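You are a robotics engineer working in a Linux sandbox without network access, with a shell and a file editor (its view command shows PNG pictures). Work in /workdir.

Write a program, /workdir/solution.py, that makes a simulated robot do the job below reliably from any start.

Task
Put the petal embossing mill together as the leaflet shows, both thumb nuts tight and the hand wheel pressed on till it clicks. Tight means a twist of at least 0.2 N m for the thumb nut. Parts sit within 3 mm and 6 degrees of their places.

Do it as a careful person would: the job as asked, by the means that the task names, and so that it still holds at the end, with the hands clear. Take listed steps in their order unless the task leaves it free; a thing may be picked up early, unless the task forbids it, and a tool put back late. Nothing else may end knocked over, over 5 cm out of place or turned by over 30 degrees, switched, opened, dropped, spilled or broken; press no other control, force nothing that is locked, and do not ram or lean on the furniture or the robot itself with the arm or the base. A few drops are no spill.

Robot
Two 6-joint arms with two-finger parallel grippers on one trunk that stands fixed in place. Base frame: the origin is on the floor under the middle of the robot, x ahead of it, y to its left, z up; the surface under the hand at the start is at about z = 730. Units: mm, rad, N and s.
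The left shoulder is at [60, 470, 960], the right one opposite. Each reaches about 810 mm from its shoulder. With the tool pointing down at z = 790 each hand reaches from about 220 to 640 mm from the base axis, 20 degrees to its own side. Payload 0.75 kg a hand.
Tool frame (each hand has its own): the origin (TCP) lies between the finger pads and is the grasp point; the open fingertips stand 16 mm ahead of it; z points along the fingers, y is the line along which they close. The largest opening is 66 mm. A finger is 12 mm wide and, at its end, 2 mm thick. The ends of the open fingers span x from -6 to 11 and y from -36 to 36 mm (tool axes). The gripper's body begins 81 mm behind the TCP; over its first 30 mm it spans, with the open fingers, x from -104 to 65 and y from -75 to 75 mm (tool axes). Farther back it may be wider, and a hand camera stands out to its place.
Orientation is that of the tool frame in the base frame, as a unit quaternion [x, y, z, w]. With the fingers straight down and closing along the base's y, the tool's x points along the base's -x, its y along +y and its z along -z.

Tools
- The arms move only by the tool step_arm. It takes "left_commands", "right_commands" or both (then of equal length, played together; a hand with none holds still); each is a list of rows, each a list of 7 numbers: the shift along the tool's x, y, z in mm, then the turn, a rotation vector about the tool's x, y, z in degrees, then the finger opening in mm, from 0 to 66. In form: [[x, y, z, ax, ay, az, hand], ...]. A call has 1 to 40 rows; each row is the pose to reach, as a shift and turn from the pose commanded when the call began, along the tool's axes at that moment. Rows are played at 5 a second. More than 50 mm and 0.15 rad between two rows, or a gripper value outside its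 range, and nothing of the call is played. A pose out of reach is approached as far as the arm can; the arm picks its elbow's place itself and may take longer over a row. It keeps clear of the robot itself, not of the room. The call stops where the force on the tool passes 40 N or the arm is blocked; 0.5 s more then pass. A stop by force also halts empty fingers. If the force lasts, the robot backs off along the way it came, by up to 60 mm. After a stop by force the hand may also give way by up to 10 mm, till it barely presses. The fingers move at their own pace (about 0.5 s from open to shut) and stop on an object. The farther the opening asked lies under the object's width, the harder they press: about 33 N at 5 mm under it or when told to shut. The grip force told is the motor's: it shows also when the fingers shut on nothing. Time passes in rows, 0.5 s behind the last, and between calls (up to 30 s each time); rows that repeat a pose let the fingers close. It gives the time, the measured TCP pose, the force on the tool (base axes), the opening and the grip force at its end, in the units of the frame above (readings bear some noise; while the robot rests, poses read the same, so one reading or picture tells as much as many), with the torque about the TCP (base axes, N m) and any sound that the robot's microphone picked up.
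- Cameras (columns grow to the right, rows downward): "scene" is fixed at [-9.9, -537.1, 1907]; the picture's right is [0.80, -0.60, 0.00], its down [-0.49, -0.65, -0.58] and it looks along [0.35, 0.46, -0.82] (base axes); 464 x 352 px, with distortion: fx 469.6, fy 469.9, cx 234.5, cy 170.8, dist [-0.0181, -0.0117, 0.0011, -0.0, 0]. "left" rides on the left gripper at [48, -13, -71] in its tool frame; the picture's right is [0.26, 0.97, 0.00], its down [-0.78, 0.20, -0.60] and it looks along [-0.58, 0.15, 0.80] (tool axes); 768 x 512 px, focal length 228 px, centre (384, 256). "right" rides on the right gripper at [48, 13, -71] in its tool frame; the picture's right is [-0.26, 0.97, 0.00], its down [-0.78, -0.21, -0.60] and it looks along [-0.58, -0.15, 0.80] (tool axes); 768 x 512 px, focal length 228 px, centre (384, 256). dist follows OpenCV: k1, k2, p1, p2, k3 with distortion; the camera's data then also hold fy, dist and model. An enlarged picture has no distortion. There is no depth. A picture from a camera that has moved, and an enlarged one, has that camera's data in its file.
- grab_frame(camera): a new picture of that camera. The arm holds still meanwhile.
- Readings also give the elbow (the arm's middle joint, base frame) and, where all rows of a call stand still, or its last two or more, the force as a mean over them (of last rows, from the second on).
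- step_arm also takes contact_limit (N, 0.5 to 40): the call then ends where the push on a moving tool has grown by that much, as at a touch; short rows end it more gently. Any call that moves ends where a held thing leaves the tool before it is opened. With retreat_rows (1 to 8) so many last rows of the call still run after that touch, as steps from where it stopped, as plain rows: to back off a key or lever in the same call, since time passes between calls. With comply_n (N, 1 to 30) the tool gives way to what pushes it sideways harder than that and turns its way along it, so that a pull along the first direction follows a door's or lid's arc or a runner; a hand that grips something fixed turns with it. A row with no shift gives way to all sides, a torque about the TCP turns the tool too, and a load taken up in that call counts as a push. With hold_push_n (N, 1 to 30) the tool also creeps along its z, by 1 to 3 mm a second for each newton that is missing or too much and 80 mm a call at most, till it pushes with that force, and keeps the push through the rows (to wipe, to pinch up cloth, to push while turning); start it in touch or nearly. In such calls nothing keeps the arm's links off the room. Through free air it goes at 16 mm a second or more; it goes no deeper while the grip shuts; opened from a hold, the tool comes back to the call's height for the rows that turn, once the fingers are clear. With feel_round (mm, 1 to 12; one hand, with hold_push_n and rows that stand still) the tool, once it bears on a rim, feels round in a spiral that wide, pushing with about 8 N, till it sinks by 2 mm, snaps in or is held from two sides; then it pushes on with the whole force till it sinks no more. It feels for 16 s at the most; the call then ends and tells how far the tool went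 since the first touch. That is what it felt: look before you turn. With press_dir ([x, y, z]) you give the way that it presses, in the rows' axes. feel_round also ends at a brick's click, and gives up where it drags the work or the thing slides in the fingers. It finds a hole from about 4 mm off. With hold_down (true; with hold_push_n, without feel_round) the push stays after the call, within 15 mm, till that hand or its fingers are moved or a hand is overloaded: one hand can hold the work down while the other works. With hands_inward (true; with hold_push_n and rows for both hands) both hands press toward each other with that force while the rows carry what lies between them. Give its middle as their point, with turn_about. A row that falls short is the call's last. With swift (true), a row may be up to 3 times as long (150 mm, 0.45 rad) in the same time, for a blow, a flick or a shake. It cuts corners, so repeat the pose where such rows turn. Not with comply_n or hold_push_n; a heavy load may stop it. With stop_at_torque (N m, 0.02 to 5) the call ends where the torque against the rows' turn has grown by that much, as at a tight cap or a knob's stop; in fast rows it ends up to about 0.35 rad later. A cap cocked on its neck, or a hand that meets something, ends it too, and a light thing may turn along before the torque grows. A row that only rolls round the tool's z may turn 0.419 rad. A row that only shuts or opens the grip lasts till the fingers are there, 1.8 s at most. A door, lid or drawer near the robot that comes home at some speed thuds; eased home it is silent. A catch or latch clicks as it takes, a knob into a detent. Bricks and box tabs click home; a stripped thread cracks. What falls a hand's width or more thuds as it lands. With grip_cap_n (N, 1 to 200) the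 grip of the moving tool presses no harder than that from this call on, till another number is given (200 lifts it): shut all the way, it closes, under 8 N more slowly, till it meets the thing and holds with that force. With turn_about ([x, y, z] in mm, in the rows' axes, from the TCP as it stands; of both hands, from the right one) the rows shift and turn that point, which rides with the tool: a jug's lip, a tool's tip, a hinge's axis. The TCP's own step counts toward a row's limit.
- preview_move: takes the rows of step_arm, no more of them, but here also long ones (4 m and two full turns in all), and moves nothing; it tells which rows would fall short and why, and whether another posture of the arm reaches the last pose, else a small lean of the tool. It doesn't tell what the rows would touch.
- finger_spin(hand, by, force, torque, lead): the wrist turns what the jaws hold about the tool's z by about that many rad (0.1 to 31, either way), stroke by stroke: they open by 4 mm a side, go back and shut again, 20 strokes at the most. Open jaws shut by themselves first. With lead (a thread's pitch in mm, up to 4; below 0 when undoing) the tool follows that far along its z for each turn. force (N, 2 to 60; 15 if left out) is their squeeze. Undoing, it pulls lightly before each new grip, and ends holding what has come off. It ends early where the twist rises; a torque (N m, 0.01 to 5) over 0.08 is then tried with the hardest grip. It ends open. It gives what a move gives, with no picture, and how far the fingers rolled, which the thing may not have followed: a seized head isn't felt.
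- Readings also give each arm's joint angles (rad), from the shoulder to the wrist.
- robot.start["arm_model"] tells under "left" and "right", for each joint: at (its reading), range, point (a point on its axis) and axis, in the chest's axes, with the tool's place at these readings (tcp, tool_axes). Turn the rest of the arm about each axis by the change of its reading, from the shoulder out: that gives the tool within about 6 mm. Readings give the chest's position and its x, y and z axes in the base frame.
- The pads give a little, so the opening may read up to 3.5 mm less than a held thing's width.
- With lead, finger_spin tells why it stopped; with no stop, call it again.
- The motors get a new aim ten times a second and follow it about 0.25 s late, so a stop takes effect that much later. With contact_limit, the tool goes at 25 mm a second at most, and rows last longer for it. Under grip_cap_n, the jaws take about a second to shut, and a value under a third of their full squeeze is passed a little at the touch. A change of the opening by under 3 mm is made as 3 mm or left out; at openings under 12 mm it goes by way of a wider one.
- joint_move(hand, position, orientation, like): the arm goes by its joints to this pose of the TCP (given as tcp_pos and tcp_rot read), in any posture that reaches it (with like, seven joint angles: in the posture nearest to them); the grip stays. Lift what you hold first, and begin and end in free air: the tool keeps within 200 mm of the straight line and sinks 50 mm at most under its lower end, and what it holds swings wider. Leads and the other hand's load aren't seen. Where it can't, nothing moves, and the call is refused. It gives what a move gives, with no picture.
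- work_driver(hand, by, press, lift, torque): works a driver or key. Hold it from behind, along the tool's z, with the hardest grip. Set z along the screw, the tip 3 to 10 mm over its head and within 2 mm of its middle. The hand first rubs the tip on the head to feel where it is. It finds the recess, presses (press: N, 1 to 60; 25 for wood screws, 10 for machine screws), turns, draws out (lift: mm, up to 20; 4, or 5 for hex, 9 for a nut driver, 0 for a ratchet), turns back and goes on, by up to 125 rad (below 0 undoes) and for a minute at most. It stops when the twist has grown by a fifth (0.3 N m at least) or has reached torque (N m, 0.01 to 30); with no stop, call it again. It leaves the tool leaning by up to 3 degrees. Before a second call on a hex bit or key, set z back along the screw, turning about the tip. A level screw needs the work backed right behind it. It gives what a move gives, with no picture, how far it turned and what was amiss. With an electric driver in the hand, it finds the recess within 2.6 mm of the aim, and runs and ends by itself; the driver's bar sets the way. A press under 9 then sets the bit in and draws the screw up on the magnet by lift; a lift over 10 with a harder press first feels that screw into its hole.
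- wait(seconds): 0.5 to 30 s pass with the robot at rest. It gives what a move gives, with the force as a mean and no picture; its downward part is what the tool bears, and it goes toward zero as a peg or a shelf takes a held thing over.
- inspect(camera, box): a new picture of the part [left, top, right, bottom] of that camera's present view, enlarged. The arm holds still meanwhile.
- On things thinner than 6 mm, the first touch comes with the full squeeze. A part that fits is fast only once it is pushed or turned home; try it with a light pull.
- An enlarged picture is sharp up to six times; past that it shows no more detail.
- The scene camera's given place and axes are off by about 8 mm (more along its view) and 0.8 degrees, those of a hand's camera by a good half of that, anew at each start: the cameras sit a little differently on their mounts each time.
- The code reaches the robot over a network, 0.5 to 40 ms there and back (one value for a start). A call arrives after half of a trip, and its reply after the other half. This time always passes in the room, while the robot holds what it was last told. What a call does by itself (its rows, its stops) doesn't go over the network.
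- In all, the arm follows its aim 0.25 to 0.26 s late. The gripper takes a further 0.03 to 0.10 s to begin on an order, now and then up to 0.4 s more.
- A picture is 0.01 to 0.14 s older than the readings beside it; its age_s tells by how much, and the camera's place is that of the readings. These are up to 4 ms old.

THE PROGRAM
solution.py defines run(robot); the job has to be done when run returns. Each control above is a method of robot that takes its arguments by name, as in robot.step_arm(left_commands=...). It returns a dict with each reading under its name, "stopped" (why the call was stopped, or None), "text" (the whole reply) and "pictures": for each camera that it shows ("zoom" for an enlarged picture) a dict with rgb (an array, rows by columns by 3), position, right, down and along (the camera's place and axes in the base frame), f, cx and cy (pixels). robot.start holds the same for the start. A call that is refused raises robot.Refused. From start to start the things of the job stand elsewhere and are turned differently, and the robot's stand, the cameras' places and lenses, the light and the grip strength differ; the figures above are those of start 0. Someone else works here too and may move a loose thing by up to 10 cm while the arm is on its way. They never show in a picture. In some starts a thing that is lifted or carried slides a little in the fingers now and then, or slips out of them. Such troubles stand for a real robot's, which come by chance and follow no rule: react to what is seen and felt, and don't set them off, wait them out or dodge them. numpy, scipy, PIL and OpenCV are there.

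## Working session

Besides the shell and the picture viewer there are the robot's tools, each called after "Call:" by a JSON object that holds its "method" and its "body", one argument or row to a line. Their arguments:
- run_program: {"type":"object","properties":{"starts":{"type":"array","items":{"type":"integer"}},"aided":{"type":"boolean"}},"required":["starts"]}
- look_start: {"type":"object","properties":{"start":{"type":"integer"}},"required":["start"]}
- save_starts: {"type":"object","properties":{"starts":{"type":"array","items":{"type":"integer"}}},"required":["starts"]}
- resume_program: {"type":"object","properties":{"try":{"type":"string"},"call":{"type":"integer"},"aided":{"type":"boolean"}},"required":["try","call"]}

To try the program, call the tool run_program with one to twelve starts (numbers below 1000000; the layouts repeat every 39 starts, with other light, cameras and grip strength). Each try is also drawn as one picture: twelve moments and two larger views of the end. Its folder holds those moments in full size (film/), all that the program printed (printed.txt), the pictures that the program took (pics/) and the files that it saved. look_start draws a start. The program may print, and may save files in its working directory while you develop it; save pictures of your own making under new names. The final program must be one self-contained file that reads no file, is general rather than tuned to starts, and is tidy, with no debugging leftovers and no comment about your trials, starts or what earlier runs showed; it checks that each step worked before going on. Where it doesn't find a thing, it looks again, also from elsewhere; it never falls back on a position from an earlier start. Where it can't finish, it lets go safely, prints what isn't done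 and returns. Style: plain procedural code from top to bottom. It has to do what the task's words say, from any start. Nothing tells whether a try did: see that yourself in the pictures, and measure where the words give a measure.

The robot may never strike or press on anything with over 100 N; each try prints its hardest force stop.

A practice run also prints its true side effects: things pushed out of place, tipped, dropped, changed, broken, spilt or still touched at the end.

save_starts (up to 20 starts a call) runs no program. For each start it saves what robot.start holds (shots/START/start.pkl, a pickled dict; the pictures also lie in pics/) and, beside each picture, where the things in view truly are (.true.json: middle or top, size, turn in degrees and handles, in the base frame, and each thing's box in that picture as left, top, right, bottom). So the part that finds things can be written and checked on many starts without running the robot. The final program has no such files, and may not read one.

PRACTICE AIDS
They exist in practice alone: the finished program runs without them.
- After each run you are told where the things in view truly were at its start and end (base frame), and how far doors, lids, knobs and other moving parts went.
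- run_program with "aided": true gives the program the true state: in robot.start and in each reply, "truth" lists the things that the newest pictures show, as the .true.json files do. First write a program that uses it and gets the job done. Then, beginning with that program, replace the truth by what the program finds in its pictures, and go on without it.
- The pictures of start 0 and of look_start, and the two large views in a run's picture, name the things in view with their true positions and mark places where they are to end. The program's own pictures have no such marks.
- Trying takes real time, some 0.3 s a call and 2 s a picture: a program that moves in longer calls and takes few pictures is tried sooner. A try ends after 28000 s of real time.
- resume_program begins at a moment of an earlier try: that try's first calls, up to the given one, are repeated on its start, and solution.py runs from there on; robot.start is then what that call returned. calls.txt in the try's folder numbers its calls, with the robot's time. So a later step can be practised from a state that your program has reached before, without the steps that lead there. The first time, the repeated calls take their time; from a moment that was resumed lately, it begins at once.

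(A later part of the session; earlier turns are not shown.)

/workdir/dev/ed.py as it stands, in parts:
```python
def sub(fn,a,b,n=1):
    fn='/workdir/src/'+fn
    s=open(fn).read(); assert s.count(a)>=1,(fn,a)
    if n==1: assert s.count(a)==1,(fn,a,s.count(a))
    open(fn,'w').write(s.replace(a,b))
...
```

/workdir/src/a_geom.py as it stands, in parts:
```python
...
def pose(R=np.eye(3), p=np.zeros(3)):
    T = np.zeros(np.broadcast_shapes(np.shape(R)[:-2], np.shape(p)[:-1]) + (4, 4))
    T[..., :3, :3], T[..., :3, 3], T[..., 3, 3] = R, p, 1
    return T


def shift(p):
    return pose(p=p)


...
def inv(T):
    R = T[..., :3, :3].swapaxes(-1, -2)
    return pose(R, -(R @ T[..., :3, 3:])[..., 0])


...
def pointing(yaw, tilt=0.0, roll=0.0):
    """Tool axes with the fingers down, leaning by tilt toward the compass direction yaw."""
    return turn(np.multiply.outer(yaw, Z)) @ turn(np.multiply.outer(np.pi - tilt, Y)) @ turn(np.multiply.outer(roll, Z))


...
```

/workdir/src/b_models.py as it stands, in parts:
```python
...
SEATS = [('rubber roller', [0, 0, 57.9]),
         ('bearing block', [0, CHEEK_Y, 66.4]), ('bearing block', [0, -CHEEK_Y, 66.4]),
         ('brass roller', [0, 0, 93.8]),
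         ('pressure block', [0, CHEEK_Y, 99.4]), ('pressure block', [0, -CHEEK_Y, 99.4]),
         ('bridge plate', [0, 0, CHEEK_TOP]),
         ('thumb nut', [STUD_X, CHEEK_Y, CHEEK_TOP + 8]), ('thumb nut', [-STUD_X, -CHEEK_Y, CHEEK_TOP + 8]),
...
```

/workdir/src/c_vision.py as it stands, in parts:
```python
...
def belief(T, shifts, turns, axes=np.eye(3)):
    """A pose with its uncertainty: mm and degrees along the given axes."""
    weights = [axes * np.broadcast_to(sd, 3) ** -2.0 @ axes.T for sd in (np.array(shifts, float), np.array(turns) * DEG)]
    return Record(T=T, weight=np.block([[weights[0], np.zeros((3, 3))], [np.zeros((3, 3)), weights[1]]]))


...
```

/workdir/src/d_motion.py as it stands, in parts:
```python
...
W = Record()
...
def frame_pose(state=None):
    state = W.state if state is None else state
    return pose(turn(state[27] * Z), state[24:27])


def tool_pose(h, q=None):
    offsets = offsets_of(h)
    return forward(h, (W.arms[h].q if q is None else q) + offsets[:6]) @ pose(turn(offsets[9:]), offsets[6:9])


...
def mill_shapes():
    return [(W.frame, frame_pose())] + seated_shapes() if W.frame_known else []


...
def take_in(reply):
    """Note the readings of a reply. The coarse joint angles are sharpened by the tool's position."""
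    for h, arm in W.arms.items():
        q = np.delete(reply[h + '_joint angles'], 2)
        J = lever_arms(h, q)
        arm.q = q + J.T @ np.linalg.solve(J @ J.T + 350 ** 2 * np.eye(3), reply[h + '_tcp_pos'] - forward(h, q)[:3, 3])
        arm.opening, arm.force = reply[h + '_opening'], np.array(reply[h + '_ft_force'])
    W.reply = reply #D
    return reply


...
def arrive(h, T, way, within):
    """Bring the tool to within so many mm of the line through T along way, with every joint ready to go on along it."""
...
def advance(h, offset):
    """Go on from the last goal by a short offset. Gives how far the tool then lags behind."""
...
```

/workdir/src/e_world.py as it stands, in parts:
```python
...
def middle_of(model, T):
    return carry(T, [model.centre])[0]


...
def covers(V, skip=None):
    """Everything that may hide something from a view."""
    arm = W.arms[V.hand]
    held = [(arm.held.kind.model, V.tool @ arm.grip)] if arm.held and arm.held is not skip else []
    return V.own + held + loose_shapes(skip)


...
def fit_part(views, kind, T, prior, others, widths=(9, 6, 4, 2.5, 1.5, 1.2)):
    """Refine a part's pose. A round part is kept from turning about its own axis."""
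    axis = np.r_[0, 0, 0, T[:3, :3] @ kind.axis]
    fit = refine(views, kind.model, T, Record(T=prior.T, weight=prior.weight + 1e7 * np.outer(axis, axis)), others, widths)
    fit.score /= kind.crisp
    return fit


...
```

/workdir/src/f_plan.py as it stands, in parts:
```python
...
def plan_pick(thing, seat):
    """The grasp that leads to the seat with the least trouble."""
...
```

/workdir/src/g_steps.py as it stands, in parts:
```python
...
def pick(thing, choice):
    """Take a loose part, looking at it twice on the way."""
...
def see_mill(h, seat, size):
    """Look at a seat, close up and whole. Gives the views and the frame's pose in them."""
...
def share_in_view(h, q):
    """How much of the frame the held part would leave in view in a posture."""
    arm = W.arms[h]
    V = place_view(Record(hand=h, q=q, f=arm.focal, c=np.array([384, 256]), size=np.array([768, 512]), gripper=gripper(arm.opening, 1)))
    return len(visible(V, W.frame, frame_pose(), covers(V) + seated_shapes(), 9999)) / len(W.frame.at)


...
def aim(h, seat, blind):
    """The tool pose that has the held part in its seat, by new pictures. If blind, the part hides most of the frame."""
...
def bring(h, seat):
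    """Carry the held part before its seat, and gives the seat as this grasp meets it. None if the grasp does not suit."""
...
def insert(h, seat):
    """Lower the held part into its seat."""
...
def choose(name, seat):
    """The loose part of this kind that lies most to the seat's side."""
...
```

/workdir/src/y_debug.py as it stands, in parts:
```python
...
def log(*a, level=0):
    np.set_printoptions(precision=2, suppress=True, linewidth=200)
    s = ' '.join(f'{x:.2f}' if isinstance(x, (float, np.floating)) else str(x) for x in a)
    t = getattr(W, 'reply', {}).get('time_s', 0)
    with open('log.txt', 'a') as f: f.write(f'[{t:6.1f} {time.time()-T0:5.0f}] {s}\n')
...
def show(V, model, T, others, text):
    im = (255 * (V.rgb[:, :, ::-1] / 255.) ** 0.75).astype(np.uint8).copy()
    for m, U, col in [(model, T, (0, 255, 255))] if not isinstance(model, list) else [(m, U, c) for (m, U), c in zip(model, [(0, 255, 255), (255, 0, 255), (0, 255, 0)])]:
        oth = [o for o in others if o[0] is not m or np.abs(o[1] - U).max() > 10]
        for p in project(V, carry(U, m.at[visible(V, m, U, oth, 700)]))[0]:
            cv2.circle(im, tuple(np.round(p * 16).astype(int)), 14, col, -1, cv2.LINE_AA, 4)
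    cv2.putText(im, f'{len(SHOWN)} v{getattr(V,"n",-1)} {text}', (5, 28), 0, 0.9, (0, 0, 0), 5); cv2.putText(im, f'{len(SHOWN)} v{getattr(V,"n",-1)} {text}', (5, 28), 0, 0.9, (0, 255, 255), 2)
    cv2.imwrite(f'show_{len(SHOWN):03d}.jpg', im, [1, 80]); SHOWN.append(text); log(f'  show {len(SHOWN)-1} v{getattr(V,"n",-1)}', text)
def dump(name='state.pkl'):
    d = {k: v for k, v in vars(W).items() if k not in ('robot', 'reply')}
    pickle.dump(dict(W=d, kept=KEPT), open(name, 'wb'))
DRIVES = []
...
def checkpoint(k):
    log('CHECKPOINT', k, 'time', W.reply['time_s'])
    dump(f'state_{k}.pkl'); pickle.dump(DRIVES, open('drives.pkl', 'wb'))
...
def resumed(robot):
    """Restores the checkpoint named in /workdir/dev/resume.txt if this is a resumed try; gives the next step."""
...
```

```bash
cd /workdir && cat src/y_debug.py src/z_test2.py build.sh dev/ed.py dev/off.py; cat runs/014_start7/log.txt | cut -c1-220 | grep -v show | tail -60
```

```text
import pickle, time, os
LOG, SHOWN, KEPT, T0, VERBOSE = [], [], [], time.time(), 0
def log(*a, level=0):
    np.set_printoptions(precision=2, suppress=True, linewidth=200)
    s = ' '.join(f'{x:.2f}' if isinstance(x, (float, np.floating)) else str(x) for x in a)
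    t = getattr(W, 'reply', {}).get('time_s', 0)
    with open('log.txt', 'a') as f: f.write(f'[{t:6.1f} {time.time()-T0:5.0f}] {s}\n')
def keep(V):
    V.n = len(KEPT); KEPT.append(dict(n=V.n, hand=V.hand, q=V.q, f=V.f, c=V.c, opening=W.arms[V.hand].opening, state=W.state.copy(), tint=V.tint, t=W.reply.get('time_s')))
def show(V, model, T, others, text):
    im = (255 * (V.rgb[:, :, ::-1] / 255.) ** 0.75).astype(np.uint8).copy()
    for m, U, col in [(model, T, (0, 255, 255))] if not isinstance(model, list) else [(m, U, c) for (m, U), c in zip(model, [(0, 255, 255), (255, 0, 255), (0, 255, 0)])]:
        oth = [o for o in others if o[0] is not m or np.abs(o[1] - U).max() > 10]
        for p in project(V, carry(U, m.at[visible(V, m, U, oth, 700)]))[0]:
            cv2.circle(im, tuple(np.round(p * 16).astype(int)), 14, col, -1, cv2.LINE_AA, 4)
    cv2.putText(im, f'{len(SHOWN)} v{getattr(V,"n",-1)} {text}', (5, 28), 0, 0.9, (0, 0, 0), 5); cv2.putText(im, f'{len(SHOWN)} v{getattr(V,"n",-1)} {text}', (5, 28), 0, 0.9, (0, 255, 255), 2)
    cv2.imwrite(f'show_{len(SHOWN):03d}.jpg', im, [1, 80]); SHOWN.append(text); log(f'  show {len(SHOWN)-1} v{getattr(V,"n",-1)}', text)
def dump(name='state.pkl'):
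    d = {k: v for k, v in vars(W).items() if k not in ('robot', 'reply')}
    pickle.dump(dict(W=d, kept=KEPT), open(name, 'wb'))
DRIVES = []
def note_drive(h, learn):
    a = W.arms[h]
    DRIVES.append(dict(h=h, learn=learn, way=a.way.copy(), aim=a.aim, goal=a.goal, q=a.q.copy(), mass=a.held.kind.mass if a.held else 0, force=a.force, t=W.reply['time_s']))
def checkpoint(k):
    log('CHECKPOINT', k, 'time', W.reply['time_s'])
    dump(f'state_{k}.pkl'); pickle.dump(DRIVES, open('drives.pkl', 'wb'))
def restore(robot, fn):
    d = pickle.load(open(fn, 'rb'))['W']
    vars(W).update(d); W.robot, W.frame, W.kinds = robot, frame_shape(), part_kinds()
    for t in W.things: t.kind = W.kinds[t.kind.name]
    take_in(robot.wait(seconds=0.5))
def resumed(robot):
    """Restores the checkpoint named in /workdir/dev/resume.txt if this is a resumed try; gives the next step."""
    if robot.start['time_s'] < 1: return None
    import glob, re
    for run in open('/workdir/dev/resume.txt').read().split():
        for m in re.finditer(r'CHECKPOINT (\d+) time ([\d.]+)', open(f'/workdir/runs/{run}/log.txt').read()):
            if abs(float(m[2]) - robot.start['time_s']) < 0.06:
                restore(robot, f'/workdir/runs/{run}/state_{m[1]}.pkl'); log('resumed', run, m[1])
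                return int(m[1])
    raise RuntimeError(f'no checkpoint at {robot.start["time_s"]}')


def run(robot):
    try:
        first = resumed(robot)
        if first is None:
            begin(robot)
            survey()
            take_in(robot.wait(seconds=0.5)); checkpoint(0)
        for k, (name, place) in list(enumerate(SEATS))[first or 0:7]:
            log('=====', k, name)
            if not mount(name, shift(place)):
                print('not done:', name); break
            take_in(robot.wait(seconds=0.5)); checkpoint(k + 1)
    except Trouble as t:
        log('TROUBLE', t)
    finally:
        dump(); pickle.dump(DRIVES, open('drives.pkl', 'wb'))
#!/bin/bash
# usage: build.sh z_file
cd /workdir/src; cat [a-h]_*.py y_debug.py $1 > ../solution.py; python -m py_compile ../solution.py && wc -l ../solution.py
def sub(fn,a,b,n=1):
    fn='/workdir/src/'+fn
    s=open(fn).read(); assert s.count(a)>=1,(fn,a)
    if n==1: assert s.count(a)==1,(fn,a,s.count(a))
    open(fn,'w').write(s.replace(a,b))
def replace_def(fn,name,text):
    import re
    fn='/workdir/src/'+fn
    s=open(fn).read(); m=re.search(r'^def '+name+r'\(.*?(?=\n\n\n|\n*\Z)',s,re.S|re.M); assert m,(fn,name)
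    open(fn,'w').write(s[:m.start()]+text.strip('\n')+s[m.end():])
import sys,time,pickle,os; sys.path[:0]=['/workdir','/workdir/dev']
import numpy as np, solution as S
from solution import *
np.set_printoptions(precision=2,suppress=True,linewidth=200)
def load(fn):
    d=pickle.load(open(fn,'rb')); vars(W).update(d['W']); W.frame,W.kinds=frame_shape(),part_kinds()
    for t in W.things: t.kind=W.kinds[t.kind.name]
    W.reply={'time_s':0}; return d
S.log=lambda *a,**k: print(*[f'{x:.2f}' if isinstance(x,float) else x for x in a])
import glob,json
S.show=lambda *a,**k: None
def getview(run,n,kept=None):
    """Rebuild view n of a run (sets W.state to that of the time)."""
    kept=kept or pickle.load(open(f'/workdir/runs/{run}/state.pkl','rb'))['kept']
    fs=[f for f in sorted(glob.glob(f'/workdir/runs/{run}/pics/*.png'),key=lambda f:int(os.path.basename(f).split('_')[0])) if not os.path.basename(f).startswith('000')]
    k=kept[n]; off=len(kept)-len(fs)
    f=fs[n-off] if n>=off else f'/workdir/runs/{run}/pics/000_{k["hand"]}.png'
    j=json.load(open(f[:-3]+'json')); assert abs(j['f']-k['f'])<1,(f,j['f'],k['f'])
    j['rgb']=cv2.imread(f)[:,:,::-1].copy()
    V=view(j,np.eye(4)); V.hand,V.tint,V.q,V.gripper,V.n=k['hand'],k['tint'],k['q'],gripper(k['opening'],1),n
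    W.state=k['state'].copy(); return place_view(V)
def overlay(V,items,others=(),g=0.75):
    im=(255*(V.rgb[:,:,::-1]/255.)**g).astype(np.uint8).copy()
    for (m,U),col in zip(items,[(0,255,255),(255,0,255),(0,255,0),(0,0,255),(255,255,0)]*3):
        oth=list(others)+[o for o in items if o[1] is not U]
        for p in project(V,carry(U,m.at[visible(V,m,U,oth,900)]))[0]: cv2.circle(im,tuple(np.round(p*16).astype(int)),12,col,-1,cv2.LINE_AA,4)
    return im
[ 382.9   506] resumed 013_start7 6
[ 382.9   506] ===== 6 bridge plate
[ 382.9   507] direct bridge plate ('left', np.float64(0.44640825754184477)) seat [0.21 0.45]
[ 382.9   507] pick plan left 0.45 width 56 tool z [-0.   -0.26 -0.97] x [ 0.    0.97 -0.26] q [ 0.26  0.72  1.53  0.31  0.86 -1.49]
[ 399.4   526]    settle [550] [np.float64(0.98)]
[ 399.4   526]  seen again [ 1.43  0.84 -0.52] [ 0.28 -0.51  0.06]
[ 401.1   529]    settle [1042] [np.float64(0.98)]
[ 401.1   529]  seen again [ 0.03  0.02 -0.09] [-0.04 -0.26 -0.01]
[ 402.9   531]    arrive [1.89 0.21 2.24] [ 0.05 -0.38 -0.01]
[ 404.4   533]    arrive [ 0.01 -0.28  0.04] [ 0.15 -0.14 -0.12]
[ 405.1   534]    advance [ 0.07 -1.54 -5.8 ] miss [-0.01 -0.3  -0.24] [ 0.15 -0.12 -0.1 ] force [-13.6   4.4   4.6]
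[ 405.9   534]    advance [ 0.07 -1.54 -5.8 ] miss [0.59 0.22 0.07] [ 0.07 -0.13  0.06] force [-13.9   4.3   4.2]
[ 407.0   537]  gripped 55.40 of 56 32.80
[ 408.7   541]  grip 0.86 [-1.24 -0.46 -0.63] [ 0.69  1.04 -0.61] opening 55.40
[ 408.7   541] bring 0.17 tool z [ 0.01 -0.28 -0.96] x [ 0.02  0.96 -0.28] q [ 0.78  0.83  0.94  0.18  1.18 -0.83]
[ 415.5   552]  peek 0.08 0.10 [63.9  63.42 24.88  0.   -0.3   0.  ]
[ 415.5   555]   frame left 0.83 [-0.56  0.32 -0.24] [ 0.14 -0.17  0.09] 1.58
[ 415.5   555]  frame seen True
[ 417.9   559]  sliver [ 0.64  0.05 -0.18] [ 0.01 -0.06  0.01]
[ 417.9   559]  grip 0.91 [0.38 0.42 1.08] [-1.01 -0.9   0.82] opening 55.40
[ 419.4   562]    arrive [0.32 0.44 1.06] [-0.03  0.11 -0.16]
[ 419.4   563]  sliver [ 0.18  0.22 -0.13] [ 0.02 -0.03 -0.  ]
[ 419.4   563]  grip 0.92 [ 0.03 -0.01 -0.  ] [-0.05 -0.02  0.03] opening 55.40
[ 421.1   565]    arrive [-0.3  -0.13  0.24] [-0.04 -0.04  0.02]
[ 421.8   566]    advance [ 0.   0.  -5.2] miss [ 0.4  -0.32  0.71] [-0.16 -0.22  0.12] force [ 3.6 -4.9  4.4]
[ 422.6   568]    advance [ 0.   0.  -5.2] miss [ 0.67 -0.29  0.75] [-0.09 -0.25  0.03] force [ 4.3 -4.4  4. ]
[ 423.3   569]    advance [ 0.   0.  -5.2] miss [ 0.92 -0.48  0.82] [-0.13 -0.22  0.05] force [ 5. -4.  4.]
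[ 424.0   570]    advance [ 0.   0.  -5.2] miss [0.22 0.27 0.89] [-0.09 -0.28  0.02] force [ 3.3 -2.5  4.2]
[ 424.8   572]    advance [ 0.   0.  -5.2] miss [-0.56  1.16 -3.07] [ 0.21  0.01 -0.01] force [ 14.2 -12.6  11.9]
[ 424.8   574]  sliver [ 0.76  0.24 -0.17] [ 0.05 -0.06  0.  ]
[ 424.8   574]  grip 0.93 [-0.08  0.02 -0.06] [-0.24  0.36 -0.04] opening 55.40
[ 424.8   574]  pushed 22.93 of 23 left [-0.03  1.26 -0.18] [-0.13  0.2  -0.11]
[ 428.9   582]   frame left 0.81 [ 0.24  0.31 -0.02] [ 0.13 -0.3   0.04] 0.80
[ 428.9   582]  frame seen True
[ 428.9   582]  seat bridge plate 0.97 [ 0.13 -0.71  0.45] [ 0.04 -0.48  0.1 ]
[ 430.2   583] CHECKPOINT 7 time 430.20
```

View /workdir/runs/014_start7/film.png

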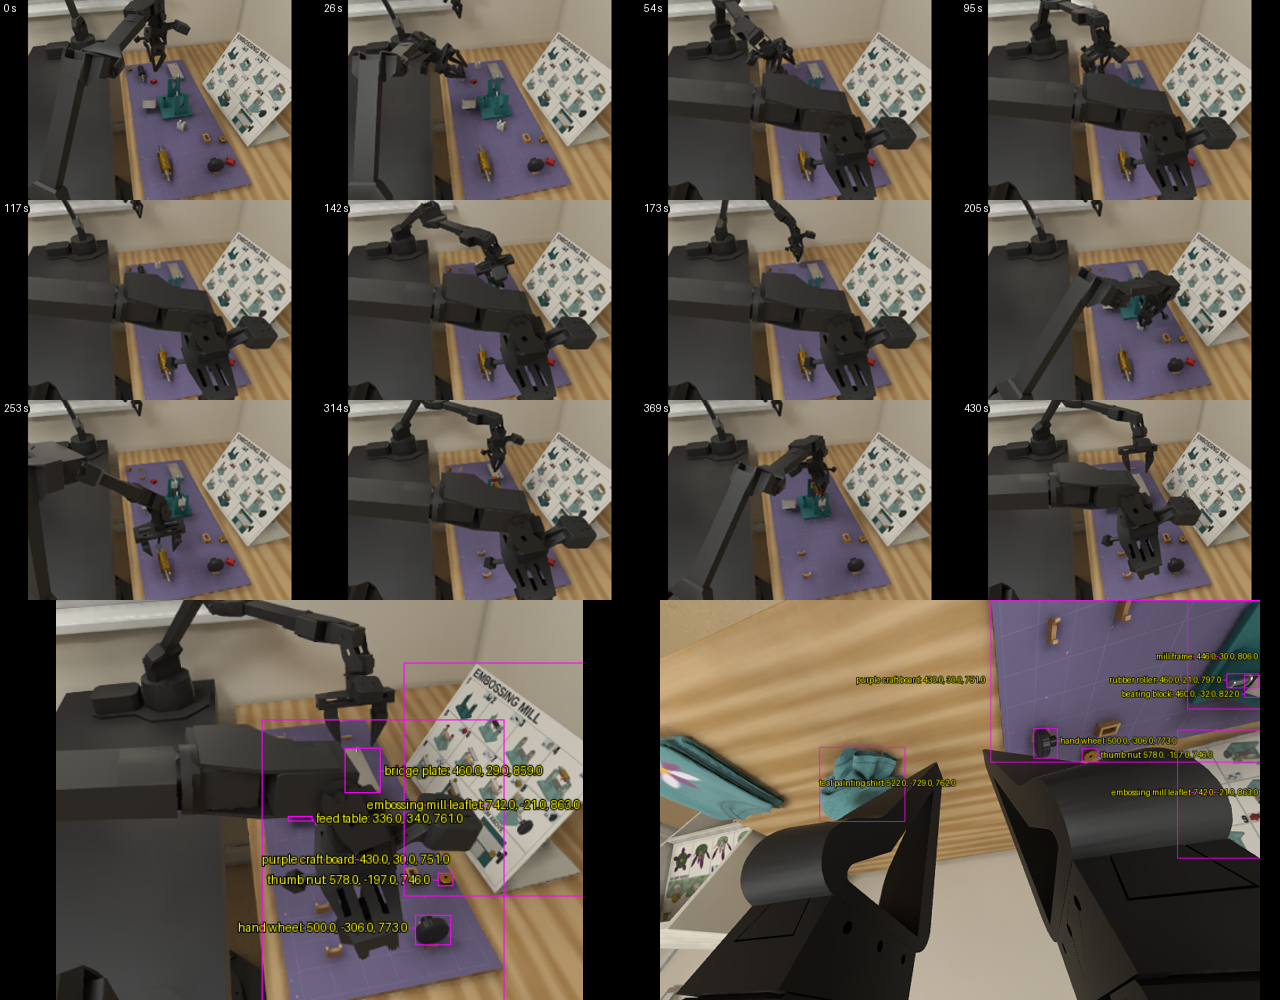

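```bash
cd /workdir && echo "014_start7 013_start7 013_start12 013_start0" > dev/resume.txt; ls start0 start0/pics; cat runs/014_start7/printed.txt | head; python - <<'E'
import json
print(open('/workdir/shots/7/pics/000_scene.true.json').read()[:3500])
E
```

```text
start0:
pics

start0/pics:
000_left.json
000_left.png
000_right.json
000_right.png
000_scene.json
000_scene.png
{"time_s": 0.0, "things": [{"name": "rubber roller", "centre": [340.0, 310.0, 763.0], "size": [33.0, 33.0, 165.0], "yaw": 124.0, "tilt": 90, "foot_top_z": [746.0, 779.0], "box": [193, 112, 207, 144]}, {"name": "brass vein roller", "centre": [340.0, -260.0, 763.0], "size": [33.0, 33.0, 146.0], "yaw": -173.0, "tilt": 90, "foot_top_z": [746.0, 779.0], "box": [227, 254, 253, 321]}, {"name": "bearing block", "centre": [441.0, 380.0, 755.0], "size": [19.0, 28.0, 33.0], "yaw": -82.0, "tilt": 0, "foot_top_z": [739.0, 772.0], "box": [224, 109, 234, 120]}, {"name": "pressure block", "centre": [392.0, 235.0, 747.0], "size": [19.0, 28.0, 16.0], "yaw": -61.0, "tilt": 0, "foot_top_z": [739.0, 755.0], "box": [215, 138, 227, 149]}, {"name": "bearing block", "centre": [444.0, -100.0, 755.0], "size": [19.0, 28.0, 33.0], "yaw": 45.0, "tilt": 0, "foot_top_z": [739.0, 772.0], "box": [262, 210, 278, 230]}, {"name": "pressure block", "centre": [564.0, -294.0, 747.0], "size": [19.0, 28.0, 16.0], "yaw": -130.0, "tilt": 0, "foot_top_z": [739.0, 755.0], "box": [347, 276, 365, 293]}, {"name": "bridge plate", "centre": [520.0, 300.0, 753.0], "size": [152.0, 56.0, 8.0], "yaw": -90.0, "tilt": 0, "foot_top_z": [749.0, 757.0], "box": [245, 111, 275, 141]}, {"name": "feed table", "centre": [336.0, 34.0, 761.0], "size": [58.0, 50.0, 44.0], "yaw": -9.0, "tilt": 0, "foot_top_z": [739.0, 783.0], "box": [200, 173, 225, 194]}, {"name":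 "thumb nut", "centre": [280.0, 379.0, 746.0], "size": [27.0, 27.0, 15.0], "yaw": 40.0, "tilt": 0, "foot_top_z": [739.0, 754.0], "box": [173, 118, 182, 125]}, {"name": "thumb nut", "centre": [578.0, -197.0, 746.0], "size": [27.0, 27.0, 15.0], "yaw": 38.0, "tilt": 0, "foot_top_z": [739.0, 754.0], "box": [336, 240, 349, 251]}, {"name": "hand wheel", "centre": [500.0, -306.0, 773.0], "size": [55.0, 55.0, 32.0], "yaw": 90.0, "tilt": 92, "foot_top_z": [745.0, 801.0], "box": [315, 277, 347, 303]}, {"name": "mill frame", "centre": [446.0, 30.0, 806.0], "size": [152.0, 128.0, 135.0], "yaw": -90.0, "tilt": 0, "foot_top_z": [739.0, 874.0], "box": [226, 129, 290, 212]}, {"name": "purple craft board", "centre": [430.0, 30.0, 751.0], "size": [820.0, 340.0, 43.0], "yaw": -90.0, "tilt": 0, "foot_top_z": [730.0, 773.0], "box": [171, 105, 394, 355]}, {"name": "embossing mill leaflet", "centre": [742.0, -21.0, 863.0], "size": [420.0, 193.0, 265.0], "yaw": -86.0, "tilt": 0, "foot_top_z": [730.0, 995.0], "box": [306, 55, 474, 260]}]}
```

```bash
cd /workdir && python - <<'E'
import sys; sys.path.insert(0,'dev')
from ed import *
sub('d_motion.py',"arm.opening, arm.force = reply[h + '_opening'], np.array(reply[h + '_ft_force'])",
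"arm.opening, arm.force, arm.torque = reply[h + '_opening'], np.array(reply[h + '_ft_force']), np.array(reply[h + '_wrist_torque'])")
E
cat > src/z_exp7.py <<'E'


def truth(name):
    r = W.robot.grab_frame(camera='scene')
    return [(t['centre'], t.get('yaw'), t.get('tilt'), {k: v for k, v in t.items() if k not in ('name', 'centre', 'yaw', 'tilt', 'size', 'box', 'foot_top_z')}) for t in r.get('truth', []) if t['name'] == name]


def nut_seen(h, thing, seat, text=''):
    kind, arm = thing.kind, W.arms[h]
    T = tool_pose(h) @ arm.grip if arm.held else thing.T
    r = W.robot.grab_frame(camera=h)
    log('truth', [(t['name'][:5], t['centre'], t.get('yaw'), t.get('tilt'), {k: v for k, v in t.items() if k not in ('name', 'centre', 'yaw', 'tilt', 'size', 'box', 'foot_top_z')}) for t in r.get('truth', []) if t['name'] in ('thumb nut', 'mill frame', 'bridge plate')])
    views, F = see_mill(h, middle_of(kind.model, T), 45)
    F = frame_pose() if F is None else F
    others = covers(views[0], thing) + mill_shapes()
    fit = fit_part(views, kind, T, belief(T, 3, 3), others)
    show(views[0], [(kind.model, fit.T), (W.frame, F)], None, others, f'nut {fit.score:.2f} {text}')
    rel = inv(F @ seat) @ fit.T
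    log('NUT', text, fit.score, rel[:3, 3], 'axis', rel[:3, 2], 'in tool', (inv(tool_pose(h)) @ fit.T)[:3, 3])
    thing.T = fit.T
    return fit.T


def run(robot):
    try:
        first = resumed(robot)
        name, place = SEATS[7]
        seat = shift(place)
        kind = W.kinds[name]
        kind.grasps, kind.widths, kind.costs = pose(pointing(0.0), [0, 0, 17])[None], np.array([26.2]), np.zeros(1)
        thing = choose(name, seat)
        h = pick(thing, plan_pick(thing, seat))
        arm = W.arms[h]
        as_held = bring(h, seat)
        log('share', share_in_view(h, arm.q))
        arrive(h, shift(18 * Z) @ aim(h, as_held, False), -Z, 1.2)
        arrive(h, shift(14 * Z) @ aim(h, as_held, False), -Z, 0.4)
        nut_seen(h, thing, seat, 'above')
        take_in(robot.wait(seconds=0.5)); checkpoint(20)
        for i in range(9):
            lag = advance(h, -1.2 * Z)
            log('lag', lag, 'height', (inv(frame_pose() @ seat) @ tool_pose(h) @ arm.grip)[:3, 3], W.reply['text'][-80:].replace('\n', ' '))
            if lag > 2.5:
                break
        nut_seen(h, thing, seat, 'pressed')
        take_in(robot.wait(seconds=0.5)); checkpoint(21)
        log('q', arm.q)
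        for i in range(4):
            r = take_in(robot.step_arm(**{h + '_commands': [[0, 0, 0, 0, 0, 7.5 * k, 0] for k in range(1, 7)]}))
            log('turned', arm.q, arm.force, arm.torque, r['stopped'])
            log(r['text'])
            nut_seen(h, thing, seat, f'turn {45 * (i + 1)}')
        take_in(robot.wait(seconds=0.5)); checkpoint(22)
        r = take_in(robot.finger_spin(hand=h, by=6.3, lead=1.0, force=15, torque=0.3))
        log(r['text'])
        arm.held = None
        nut_seen(h, thing, seat, 'spin 1')
        r = take_in(robot.finger_spin(hand=h, by=6.3, lead=1.0, force=15, torque=0.3))
        log(r['text'])
        nut_seen(h, thing, seat, 'spin 2')
        take_in(robot.wait(seconds=0.5)); checkpoint(23)
    except Trouble as t:
        log('TROUBLE', t)
    finally:
        dump(); pickle.dump(DRIVES, open('drives.pkl', 'wb'))
E
./build.sh z_exp7.py
```

```text
1793 ../solution.py
```

Call:
{"method": "resume_program", "body": {
  "try": "014_start7",
  "call": 348,
  "aided": true
}}

```text
start 7: the program ran to its end; ended at 547 s after 62 calls; force stops 0; side effects: mill bridge is still touched; mill nut0 is still touched; picture: runs/015_start7/film.png
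truly, at the start (base frame, mm): rubber roller middle [340.0, 310.0, 763.0], turned 124.0 degrees; brass vein roller middle [340.0, -260.0, 763.0], turned -173.0 degrees; bearing block middle [441.0, 380.0, 755.0], turned -82.0 degrees; pressure block middle [392.0, 235.0, 747.0], turned -61.0 degrees; bearing block middle [444.0, -100.0, 755.0], turned 45.0 degrees; pressure block middle [564.0, -294.0, 747.0], turned -130.0 degrees; bridge plate middle [520.0, 300.0, 753.0], turned -90.0 degrees; feed table middle [336.0, 34.0, 761.0], turned -9.0 degrees; thumb nut middle [280.0, 379.0, 746.0], turned 40.0 degrees; thumb nut middle [578.0, -197.0, 746.0], turned 38.0 degrees; hand wheel middle [500.0, -306.0, 773.0], turned 90.0 degrees; mill frame middle [446.0, 30.0, 806.0], turned -90.0 degrees; purple craft board middle [430.0, 30.0, 751.0], turned -90.0 degrees; embossing mill leaflet middle [742.0, -21.0, 863.0], turned -86.0 degrees
truly, at the end (base frame, mm): rubber roller middle [460.0, 22.0, 797.0], turned 1.0 degrees; bearing block middle [459.0, 93.0, 822.0], turned -89.0 degrees; bearing block middle [461.0, -31.0, 822.0], turned -89.0 degrees; bridge plate middle [461.0, 32.0, 859.0], turned -89.0 degrees; feed table middle [336.0, 34.0, 761.0], turned -9.0 degrees; thumb nut middle [478.0, 93.0, 876.0], turned 141.0 degrees; thumb nut middle [578.0, -197.0, 746.0], turned 38.0 degrees; hand wheel middle [500.0, -306.0, 773.0], turned 90.0 degrees; mill frame middle [446.0, 31.0, 806.0], turned -89.0 degrees; purple craft board middle [430.0, 30.0, 751.0], turned -90.0 degrees; embossing mill leaflet middle [742.0, -21.0, 863.0], turned -86.0 degrees; teal painting shirt middle [522.0, -729.0, 762.0], its own corners (two of the hem, then the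 upper outer ends) [[601.0, -725.0, 731.0], [529.0, -733.0, 731.0], [473.0, -631.0, 731.0], [577.0, -806.0, 731.0]], the middle of its top edge [438.0, -707.0, 735.0], 20% lying open
```

```bash
cd /workdir && cat runs/015_start7/log.txt | cut -c1-330 | grep -v "show\|frame seen"
```

```text
[ 432.8    70] resumed 014_start7 7
[ 432.8    70] direct thumb nut ('left', np.float64(2.388772875218935)) seat [2.29  inf]
[ 432.8    70] pick plan left 2.39 width 26.20 tool z [ 0.04 -0.   -1.  ] x [-0.87  0.5  -0.03] q [ 0.42  0.21  2.55 -0.08  0.35 -0.02]
[ 436.4    74]    settle [360] [np.float64(0.59)]
[ 436.4    74]  seen again [ 0.69  0.01 -3.12] [-0.38  2.06  4.98]
[ 438.1    77]    settle [684] [np.float64(0.58)]
[ 438.1    77]  seen again [-0.03 -0.05  0.17] [0.15 0.1  5.  ]
[ 439.8    79]    arrive [-0.34  0.41  0.36] [ 0.02 -0.07 -0.07]
[ 440.5    79]    advance [ 0.01 -0.02 -6.  ] miss [ 0.89  0.05 -0.03] [-0.15 -0.23 -0.04] force [ 3.4 -0.7  5.6]
[ 441.3    80]    advance [ 0.01 -0.02 -6.  ] miss [ 1.23  0.21 -0.09] [-0.21 -0.23 -0.1 ] force [ 4.2 -0.7  5.5]
[ 442.4    81]  gripped 24.10 of 26.20 33.20
[ 444.1    85]  grip 0.64 [-0.47 -0.3   0.68] [-0.43  0.35 -0.  ] opening 24.10
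[ 444.1    85] bring 2.17 tool z [-0.   -0.01 -1.  ] x [-0.97  0.26  0.  ] q [ 0.74  0.85  0.83 -0.03  1.47  0.52]
[ 448.2    92] share 0.11
[ 448.2    94]   frame left 0.73 [ 0.21 -0.75 -0.37] [0.02 0.12 0.14] 1.27
[ 448.2    94]  grip 0.75 [ 0.03 -0.02  0.08] [ 0.06  0.25 -0.  ] opening 24.10
[ 450.0    96]    arrive [ 0.54 -0.59 -1.36] [-0.12  0.13 -0.25]
[ 450.0    98]   frame left 0.74 [ 0.04 -0.38 -1.43] [-0.29 -0.08  0.39] 1.77
[ 450.0    98]  grip 0.70 [-0.    0.02 -0.04] [-0.28 -0.17  0.  ] opening 24.10
[ 451.8   101]    arrive [-0.1   0.09 -0.61] [0.17 0.18 0.08]
[ 451.8   102] truth [('bridg', [460.0, 29.0, 859.0], -90.0, 0, {}), ('thumb', [479.0, 93.0, 882.0], 48.0, 1, {}), ('thumb', [578.0, -197.0, 746.0], 38.0, 0, {}), ('mill ', [446.0, 30.0, 806.0], -90.0, 0, {})]
[ 451.8   104]   frame left 0.75 [-0.05 -0.45 -1.38] [-0.37 -0.23  0.35] 2.02
[ 451.8   104] NUT above 0.74 [ 0.1  -0.05 14.61] axis [0.   0.01 1.  ] in tool [-1.54 -0.17 16.81]
[ 453.1   106] CHECKPOINT 20 time 453.10
[ 453.8   107]    advance [-0.  -0.  -1.2] miss [ 0.66 -0.06  0.74] [0.08 0.05 0.12] force [ 6.3 -5.1  5.2]
[ 453.8   107] lag -0.74 height [-1.18  0.23 10.41] 0.3, 0.2, 960.0] chest axes: [[1.0, 0.0, 0.0], [0.0, 1.0, 0.0], [0.0, 0.0, 1.0]]
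[ 454.6   109]    advance [-0.  -0.  -1.2] miss [0.58 0.16 1.05] [0.15 0.13 0.12] force [ 6.  -6.6  4.9]
[ 454.6   109] lag -1.05 height [-1.07 -0.01  8.9 ] 0.3, 0.2, 960.0] chest axes: [[1.0, 0.0, 0.0], [0.0, 1.0, 0.0], [0.0, 0.0, 1.0]]
[ 455.3   111]    advance [-0.  -0.  -1.2] miss [0.5  0.53 1.09] [0.19 0.17 0.14] force [ 6.  -6.2  4.3]
[ 455.3   111] lag -1.09 height [-0.98 -0.39  7.66] 2, 960.0] chest axes: [[1.0, 0.0, -0.0001], [0.0, 1.0, 0.0], [0.0001, 0.0, 1.0]]
[ 456.0   113]    advance [-0.  -0.  -1.2] miss [0.36 0.59 0.12] [0.23 0.21 0.13] force [ 6.7 -5.   7.6]
[ 456.0   113] lag -0.12 height [-0.83 -0.46  7.43] 2, 960.0] chest axes: [[1.0, 0.0, 0.0001], [0.0, 1.0, 0.0], [-0.0001, 0.0, 1.0]]
[ 456.7   114]    advance [-0.  -0.  -1.2] miss [ 0.31  0.57 -1.09] [0.23 0.22 0.13] force [ 8.5 -6.4 11.1]
[ 456.7   114] lag 1.09 height [-0.77 -0.44  7.44] 2, 960.0] chest axes: [[1.0, 0.0, 0.0002], [0.0, 1.0, 0.0], [-0.0002, 0.0, 1.0]]
[ 457.4   116]    advance [-0.  -0.  -1.2] miss [ 0.32  0.56 -2.21] [0.23 0.21 0.19] force [10.4 -8.2 12.8]
[ 457.4   116] lag 2.21 height [-0.78 -0.44  7.36] 2, 960.0] chest axes: [[1.0, 0.0, 0.0002], [0.0, 1.0, 0.0], [-0.0002, 0.0, 1.0]]
[ 458.1   118]    advance [-0.  -0.  -1.2] miss [ 0.17  0.63 -3.4 ] [0.26 0.25 0.18] force [11.3 -9.1 14.7]
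[ 458.1   118] lag 3.40 height [-0.63 -0.51  7.35] 0] chest axes: [[1.0, 0.0, 0.0003], [0.0, 1.0, -0.0001], [-0.0003, 0.0001, 1.0]]
[ 458.1   119] truth [('bridg', [460.0, 29.0, 859.0], -90.0, 0, {}), ('thumb', [479.0, 92.0, 876.0], 48.0, 0, {}), ('thumb', [578.0, -197.0, 746.0], 38.0, 0, {}), ('mill ', [446.0, 30.0, 806.0], -90.0, 0, {})]
[ 458.1   120]   frame left 0.74 [ 0.09 -0.22 -1.54] [-0.36 -0.15  0.43] 2.60
[ 458.1   121] NUT pressed 0.76 [ 0.06 -0.45  8.99] axis [ 0.   -0.01  1.  ] in tool [-1.83  0.28 17.02]
[ 459.4   124] CHECKPOINT 21 time 459.40
[ 459.4   124] q [ 0.74  0.83  0.84 -0.02  1.46  0.52]
[ 461.1   129] turned [ 0.74  0.83  0.84 -0.02  1.46 -0.25] [ 13.2 -10.2  14.5] [0.18 0.25 0.07] None
[ 461.1   129] time_s: 461.1
left_tcp_pos: [477.9, 95.6, 886.2]
left_tcp_rot: [0.476, 0.88, 0.01, 0.005]
left_ft_force: [13.2, -10.2, 14.5]
left_wrist_torque: [0.18, 0.25, 0.07]
left_opening: 24.1
left_finger_force: 33.1
left_joint angles: [0.738, 0.833, 0.0, 0.843, -0.024, 1.463, -0.251]
left_elbow: [254.0, 292.9, 1117.9]
right_tcp_pos: [339.1, -445.5, 1011.9]
right_tcp_rot: [0.009, 0.994, 0.002, 0.108]
right_ft_force: [1.1, 0.0, -0.6]
right_wrist_torque: [0.01, 0.0, 0.01]
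right_opening: 25.7
right_finger_force: 0.1
right_joint angles: [0.101, -0.386, 0.0, 2.136, -0.021, 1.176, 0.126]
right_elbow: [2.0, -475.9, 1260.0]
left joints allow a turn about the tool's z of: [2.793, -3.316]
chest position: [0.1, 0.3, 960.0]
chest axes: [[1.0, 0.0, 0.0002], [0.0, 1.0, -0.0001], [-0.0002, 0.0001, 1.0]]
[ 461.1   130] truth [('bridg', [460.0, 29.0, 859.0], -90.0, 0, {}), ('thumb', [479.0, 92.0, 876.0], 5.0, 0, {}), ('thumb', [578.0, -197.0, 746.0], 38.0, 0, {}), ('mill ', [446.0, 30.0, 806.0], -90.0, 0, {})]
[ 461.1   132]   frame left 0.78 [ 0.18 -0.15  0.3 ] [ 0.16 -0.3  -0.06] 1.09
[ 461.1   132] NUT turn 45 0.76 [-0.41  0.72  6.85] axis [0.01 0.   1.  ] in tool [-1.77 -0.5  16.46]
[ 463.1   137] turned [ 0.74  0.84  0.84 -0.02  1.46 -1.04] [ 7.6 -3.4  7. ] [0.36 0.22 0.05] None
[ 463.1   137] time_s: 463.1
left_tcp_pos: [480.5, 96.2, 886.0]
left_tcp_rot: [0.776, 0.631, 0.012, 0.003]
left_ft_force: [7.6, -3.4, 7.0]
left_wrist_torque: [0.36, 0.22, 0.05]
left_opening: 24.1
left_finger_force: 33.0
left_joint angles: [0.735, 0.836, 0.0, 0.838, -0.024, 1.459, -1.038]
left_elbow: [255.1, 294.0, 1117.2]
right_tcp_pos: [339.1, -445.5, 1011.9]
right_tcp_rot: [0.009, 0.994, 0.002, 0.108]
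right_ft_force: [1.1, -0.5, -0.1]
right_wrist_torque: [0.01, 0.01, 0.0]
right_opening: 25.7
right_finger_force: 0.0
right_joint angles: [0.101, -0.386, 0.0, 2.136, -0.021, 1.176, 0.126]
right_elbow: [2.0, -475.9, 1260.0]
left joints allow a turn about the tool's z of: [1.92, -4.014]
chest position: [0.4, 0.2, 960.0]
chest axes: [[1.0, 0.0, -0.0001], [0.0, 1.0, 0.0], [0.0001, 0.0, 1.0]]
[ 463.1   138] truth [('bridg', [460.0, 29.0, 859.0], -90.0, 0, {}), ('thumb', [479.0, 92.0, 876.0], -40.0, 0, {}), ('thumb', [578.0, -197.0, 746.0], 38.0, 0, {}), ('mill ', [446.0, 30.0, 806.0], -90.0, 0, {})]
[ 463.1   140]   frame left 0.69 [0.04 0.35 0.89] [-0.06 -0.16 -0.08] 0.77
[ 463.1   140] NUT turn 90 0.78 [-0.02  0.47  6.29] axis [-0. -0.  1.] in tool [-1.75 -0.76 16.53]
[ 465.1   145] turned [ 0.73  0.84  0.84 -0.02  1.45 -1.82] [ 0.2  1.7 -0.5] [0.31 0.22 0.14] None
[ 465.1   145] time_s: 465.1
left_tcp_pos: [482.3, 94.8, 885.8]
left_tcp_rot: [0.958, 0.286, 0.015, 0.002]
left_ft_force: [0.2, 1.7, -0.5]
left_wrist_torque: [0.31, 0.22, 0.14]
left_opening: 24.1
left_finger_force: 33.2
left_joint angles: [0.735, 0.838, 0.0, 0.838, -0.024, 1.449, -1.824]
left_elbow: [255.1, 294.0, 1117.2]
right_tcp_pos: [339.1, -445.6, 1011.9]
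right_tcp_rot: [0.009, 0.994, 0.002, 0.109]
right_ft_force: [0.3, 0.1, 0.0]
right_wrist_torque: [0.02, 0.0, 0.0]
right_opening: 25.7
right_finger_force: 0.0
right_joint angles: [0.101, -0.386, 0.0, 2.136, -0.021, 1.176, 0.126]
right_elbow: [2.0, -475.9, 1260.0]
left joints allow a turn about the tool's z of: [1.222, -4.887]
chest position: [0.6, 0.0, 960.0]
chest axes: [[1.0, 0.0, -0.0003], [0.0, 1.0, 0.0002], [0.0003, -0.0002, 1.0]]
[ 465.1   146] truth [('bridg', [460.0, 29.0, 859.0], -90.0, 0, {}), ('thumb', [479.0, 92.0, 876.0], -84.0, 0, {}), ('thumb', [578.0, -197.0, 746.0], 38.0, 0, {}), ('mill ', [446.0, 30.0, 806.0], -90.0, 0, {})]
[ 465.1   148]   frame left 0.74 [ 0.16  0.52 -0.68] [-0.43  0.06  0.08] 0.82
[ 465.1   148] NUT turn 135 0.61 [-0.12 -0.42  8.35] axis [-0.01 -0.    1.  ] in tool [-2.21 -0.75 16.14]
[ 467.1   154] turned [ 0.74  0.84  0.83 -0.02  1.45 -2.61] [ 1.1  0.1 -0.9] [ 0.   -0.01  0.1 ] None
[ 467.1   154] time_s: 467.1
left_tcp_pos: [481.5, 93.3, 885.6]
left_tcp_rot: [0.995, -0.104, 0.014, -0.003]
left_ft_force: [1.1, 0.1, -0.9]
left_wrist_torque: [0.0, -0.01, 0.1]
left_opening: 24.1
left_finger_force: 33.1
left_joint angles: [0.738, 0.84, 0.0, 0.834, -0.023, 1.447, -2.611]
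left_elbow: [254.9, 293.0, 1116.0]
right_tcp_pos: [339.1, -445.6, 1011.9]
right_tcp_rot: [0.009, 0.994, 0.002, 0.109]
right_ft_force: [1.8, 0.0, -0.3]
right_wrist_torque: [-0.01, -0.02, 0.03]
right_opening: 25.7
right_finger_force: 0.0
right_joint angles: [0.101, -0.386, 0.0, 2.136, -0.021, 1.176, 0.126]
right_elbow: [2.0, -475.9, 1260.0]
left joints allow a turn about the tool's z of: [0.349, -5.585]
chest position: [0.6, 0.0, 960.0]
chest axes: [[1.0, 0.0, -0.0003], [0.0, 1.0, 0.0002], [0.0003, -0.0002, 1.0]]
[ 467.1   155] truth [('bridg', [460.0, 30.0, 859.0], -89.0, 0, {}), ('thumb', [478.0, 93.0, 876.0], -126.0, 0, {}), ('thumb', [578.0, -197.0, 746.0], 38.0, 0, {}), ('mill ', [446.0, 31.0, 806.0], -89.0, 0, {})]
[ 467.1   158]   frame left 0.81 [-0.38  0.39  0.17] [ 0.04 -0.19  0.54] 3.09
[ 467.1   158] NUT turn 180 0.74 [ 0.58 -0.07  6.89] axis [0.   0.01 1.  ] in tool [-2.39 -0.35 15.83]
[ 468.5   161] CHECKPOINT 22 time 468.50
[ 496.5   208] time_s: 496.5
left_tcp_pos: [481.4, 94.1, 893.1]
left_tcp_rot: [0.993, 0.115, 0.004, -0.016]
left_ft_force: [5.0, -4.8, 0.5]
left_wrist_torque: [0.17, 0.17, 0.06]
left_opening: 24.5
left_finger_force: 12.8
left_joint angles: [0.738, 0.878, 0.0, 0.737, -0.028, 1.546, -2.173]
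left_elbow: [259.0, 288.9, 1105.9]
right_tcp_pos: [339.0, -445.6, 1012.1]
right_tcp_rot: [0.009, 0.994, 0.002, 0.109]
right_ft_force: [0.8, 0.5, -0.2]
right_wrist_torque: [0.0, -0.01, -0.02]
right_opening: 25.7
right_finger_force: 0.1
right_joint angles: [0.101, -0.387, 0.0, 2.136, -0.021, 1.176, 0.126]
right_elbow: [2.0, -475.9, 1260.0]
chest position: [0.3, 0.2, 960.0]
chest axes: [[1.0, 0.0, 0.0], [0.0, 1.0, 0.0], [0.0, 0.0, 1.0]]
fingers rolled: 0.332
strokes: 3
stopped: the arm has no room for the strokes
[ 496.5   209] truth [('bridg', [460.0, 30.0, 859.0], -89.0, 0, {}), ('thumb', [478.0, 93.0, 876.0], -143.0, 0, {}), ('thumb', [578.0, -197.0, 746.0], 38.0, 0, {}), ('mill ', [446.0, 31.0, 806.0], -89.0, 0, {})]
[ 496.5   211]   frame left 0.81 [-0.07  0.15 -0.37] [ 0.   -0.18  0.49] 2.86
[ 496.5   211] NUT spin 1 0.78 [0.59 0.24 7.07] axis [ 0. -0.  1.] in tool [-1.33 -0.33 23.8 ]
[ 545.2   293] time_s: 545.2
left_tcp_pos: [476.7, 94.9, 877.6]
left_tcp_rot: [0.946, -0.324, -0.002, -0.021]
left_ft_force: [-18.0, 18.5, -2.2]
left_wrist_torque: [-0.35, -0.23, 0.14]
left_opening: 24.8
left_finger_force: 13.3
left_joint angles: [0.745, 0.86, 0.0, 0.82, -0.037, 1.48, -3.053]
left_elbow: [255.9, 288.8, 1110.0]
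right_tcp_pos: [339.0, -445.6, 1012.3]
right_tcp_rot: [0.009, 0.994, 0.002, 0.11]
right_ft_force: [0.5, 1.1, -0.4]
right_wrist_torque: [0.01, -0.01, 0.01]
right_opening: 25.7
right_finger_force: 0.1
right_joint angles: [0.101, -0.387, 0.0, 2.136, -0.021, 1.176, 0.126]
right_elbow: [2.0, -475.9, 1260.0]
chest position: [0.4, 0.2, 960.0]
chest axes: [[1.0, 0.0, -0.0002], [0.0, 1.0, 0.0], [0.0002, 0.0, 1.0]]
fingers rolled: 1.361
strokes: 5
stopped: the arm has no room for the strokes
[ 545.2   295] truth [('bridg', [461.0, 32.0, 859.0], -89.0, 0, {}), ('thumb', [478.0, 93.0, 876.0], 141.0, 0, {}), ('thumb', [578.0, -197.0, 746.0], 38.0, 0, {}), ('mill ', [446.0, 31.0, 806.0], -89.0, 0, {})]
[ 545.2   298]   frame left 0.81 [-0.52  0.06  0.25] [ 0.09 -0.28  0.42] 2.23
[ 545.2   298] NUT spin 2 0.77 [ 0.74 -0.37  6.18] axis [-0.  0.  1.] in tool [ 3.53 -0.17  8.53]
[ 546.6   301] CHECKPOINT 23 time 546.60
```

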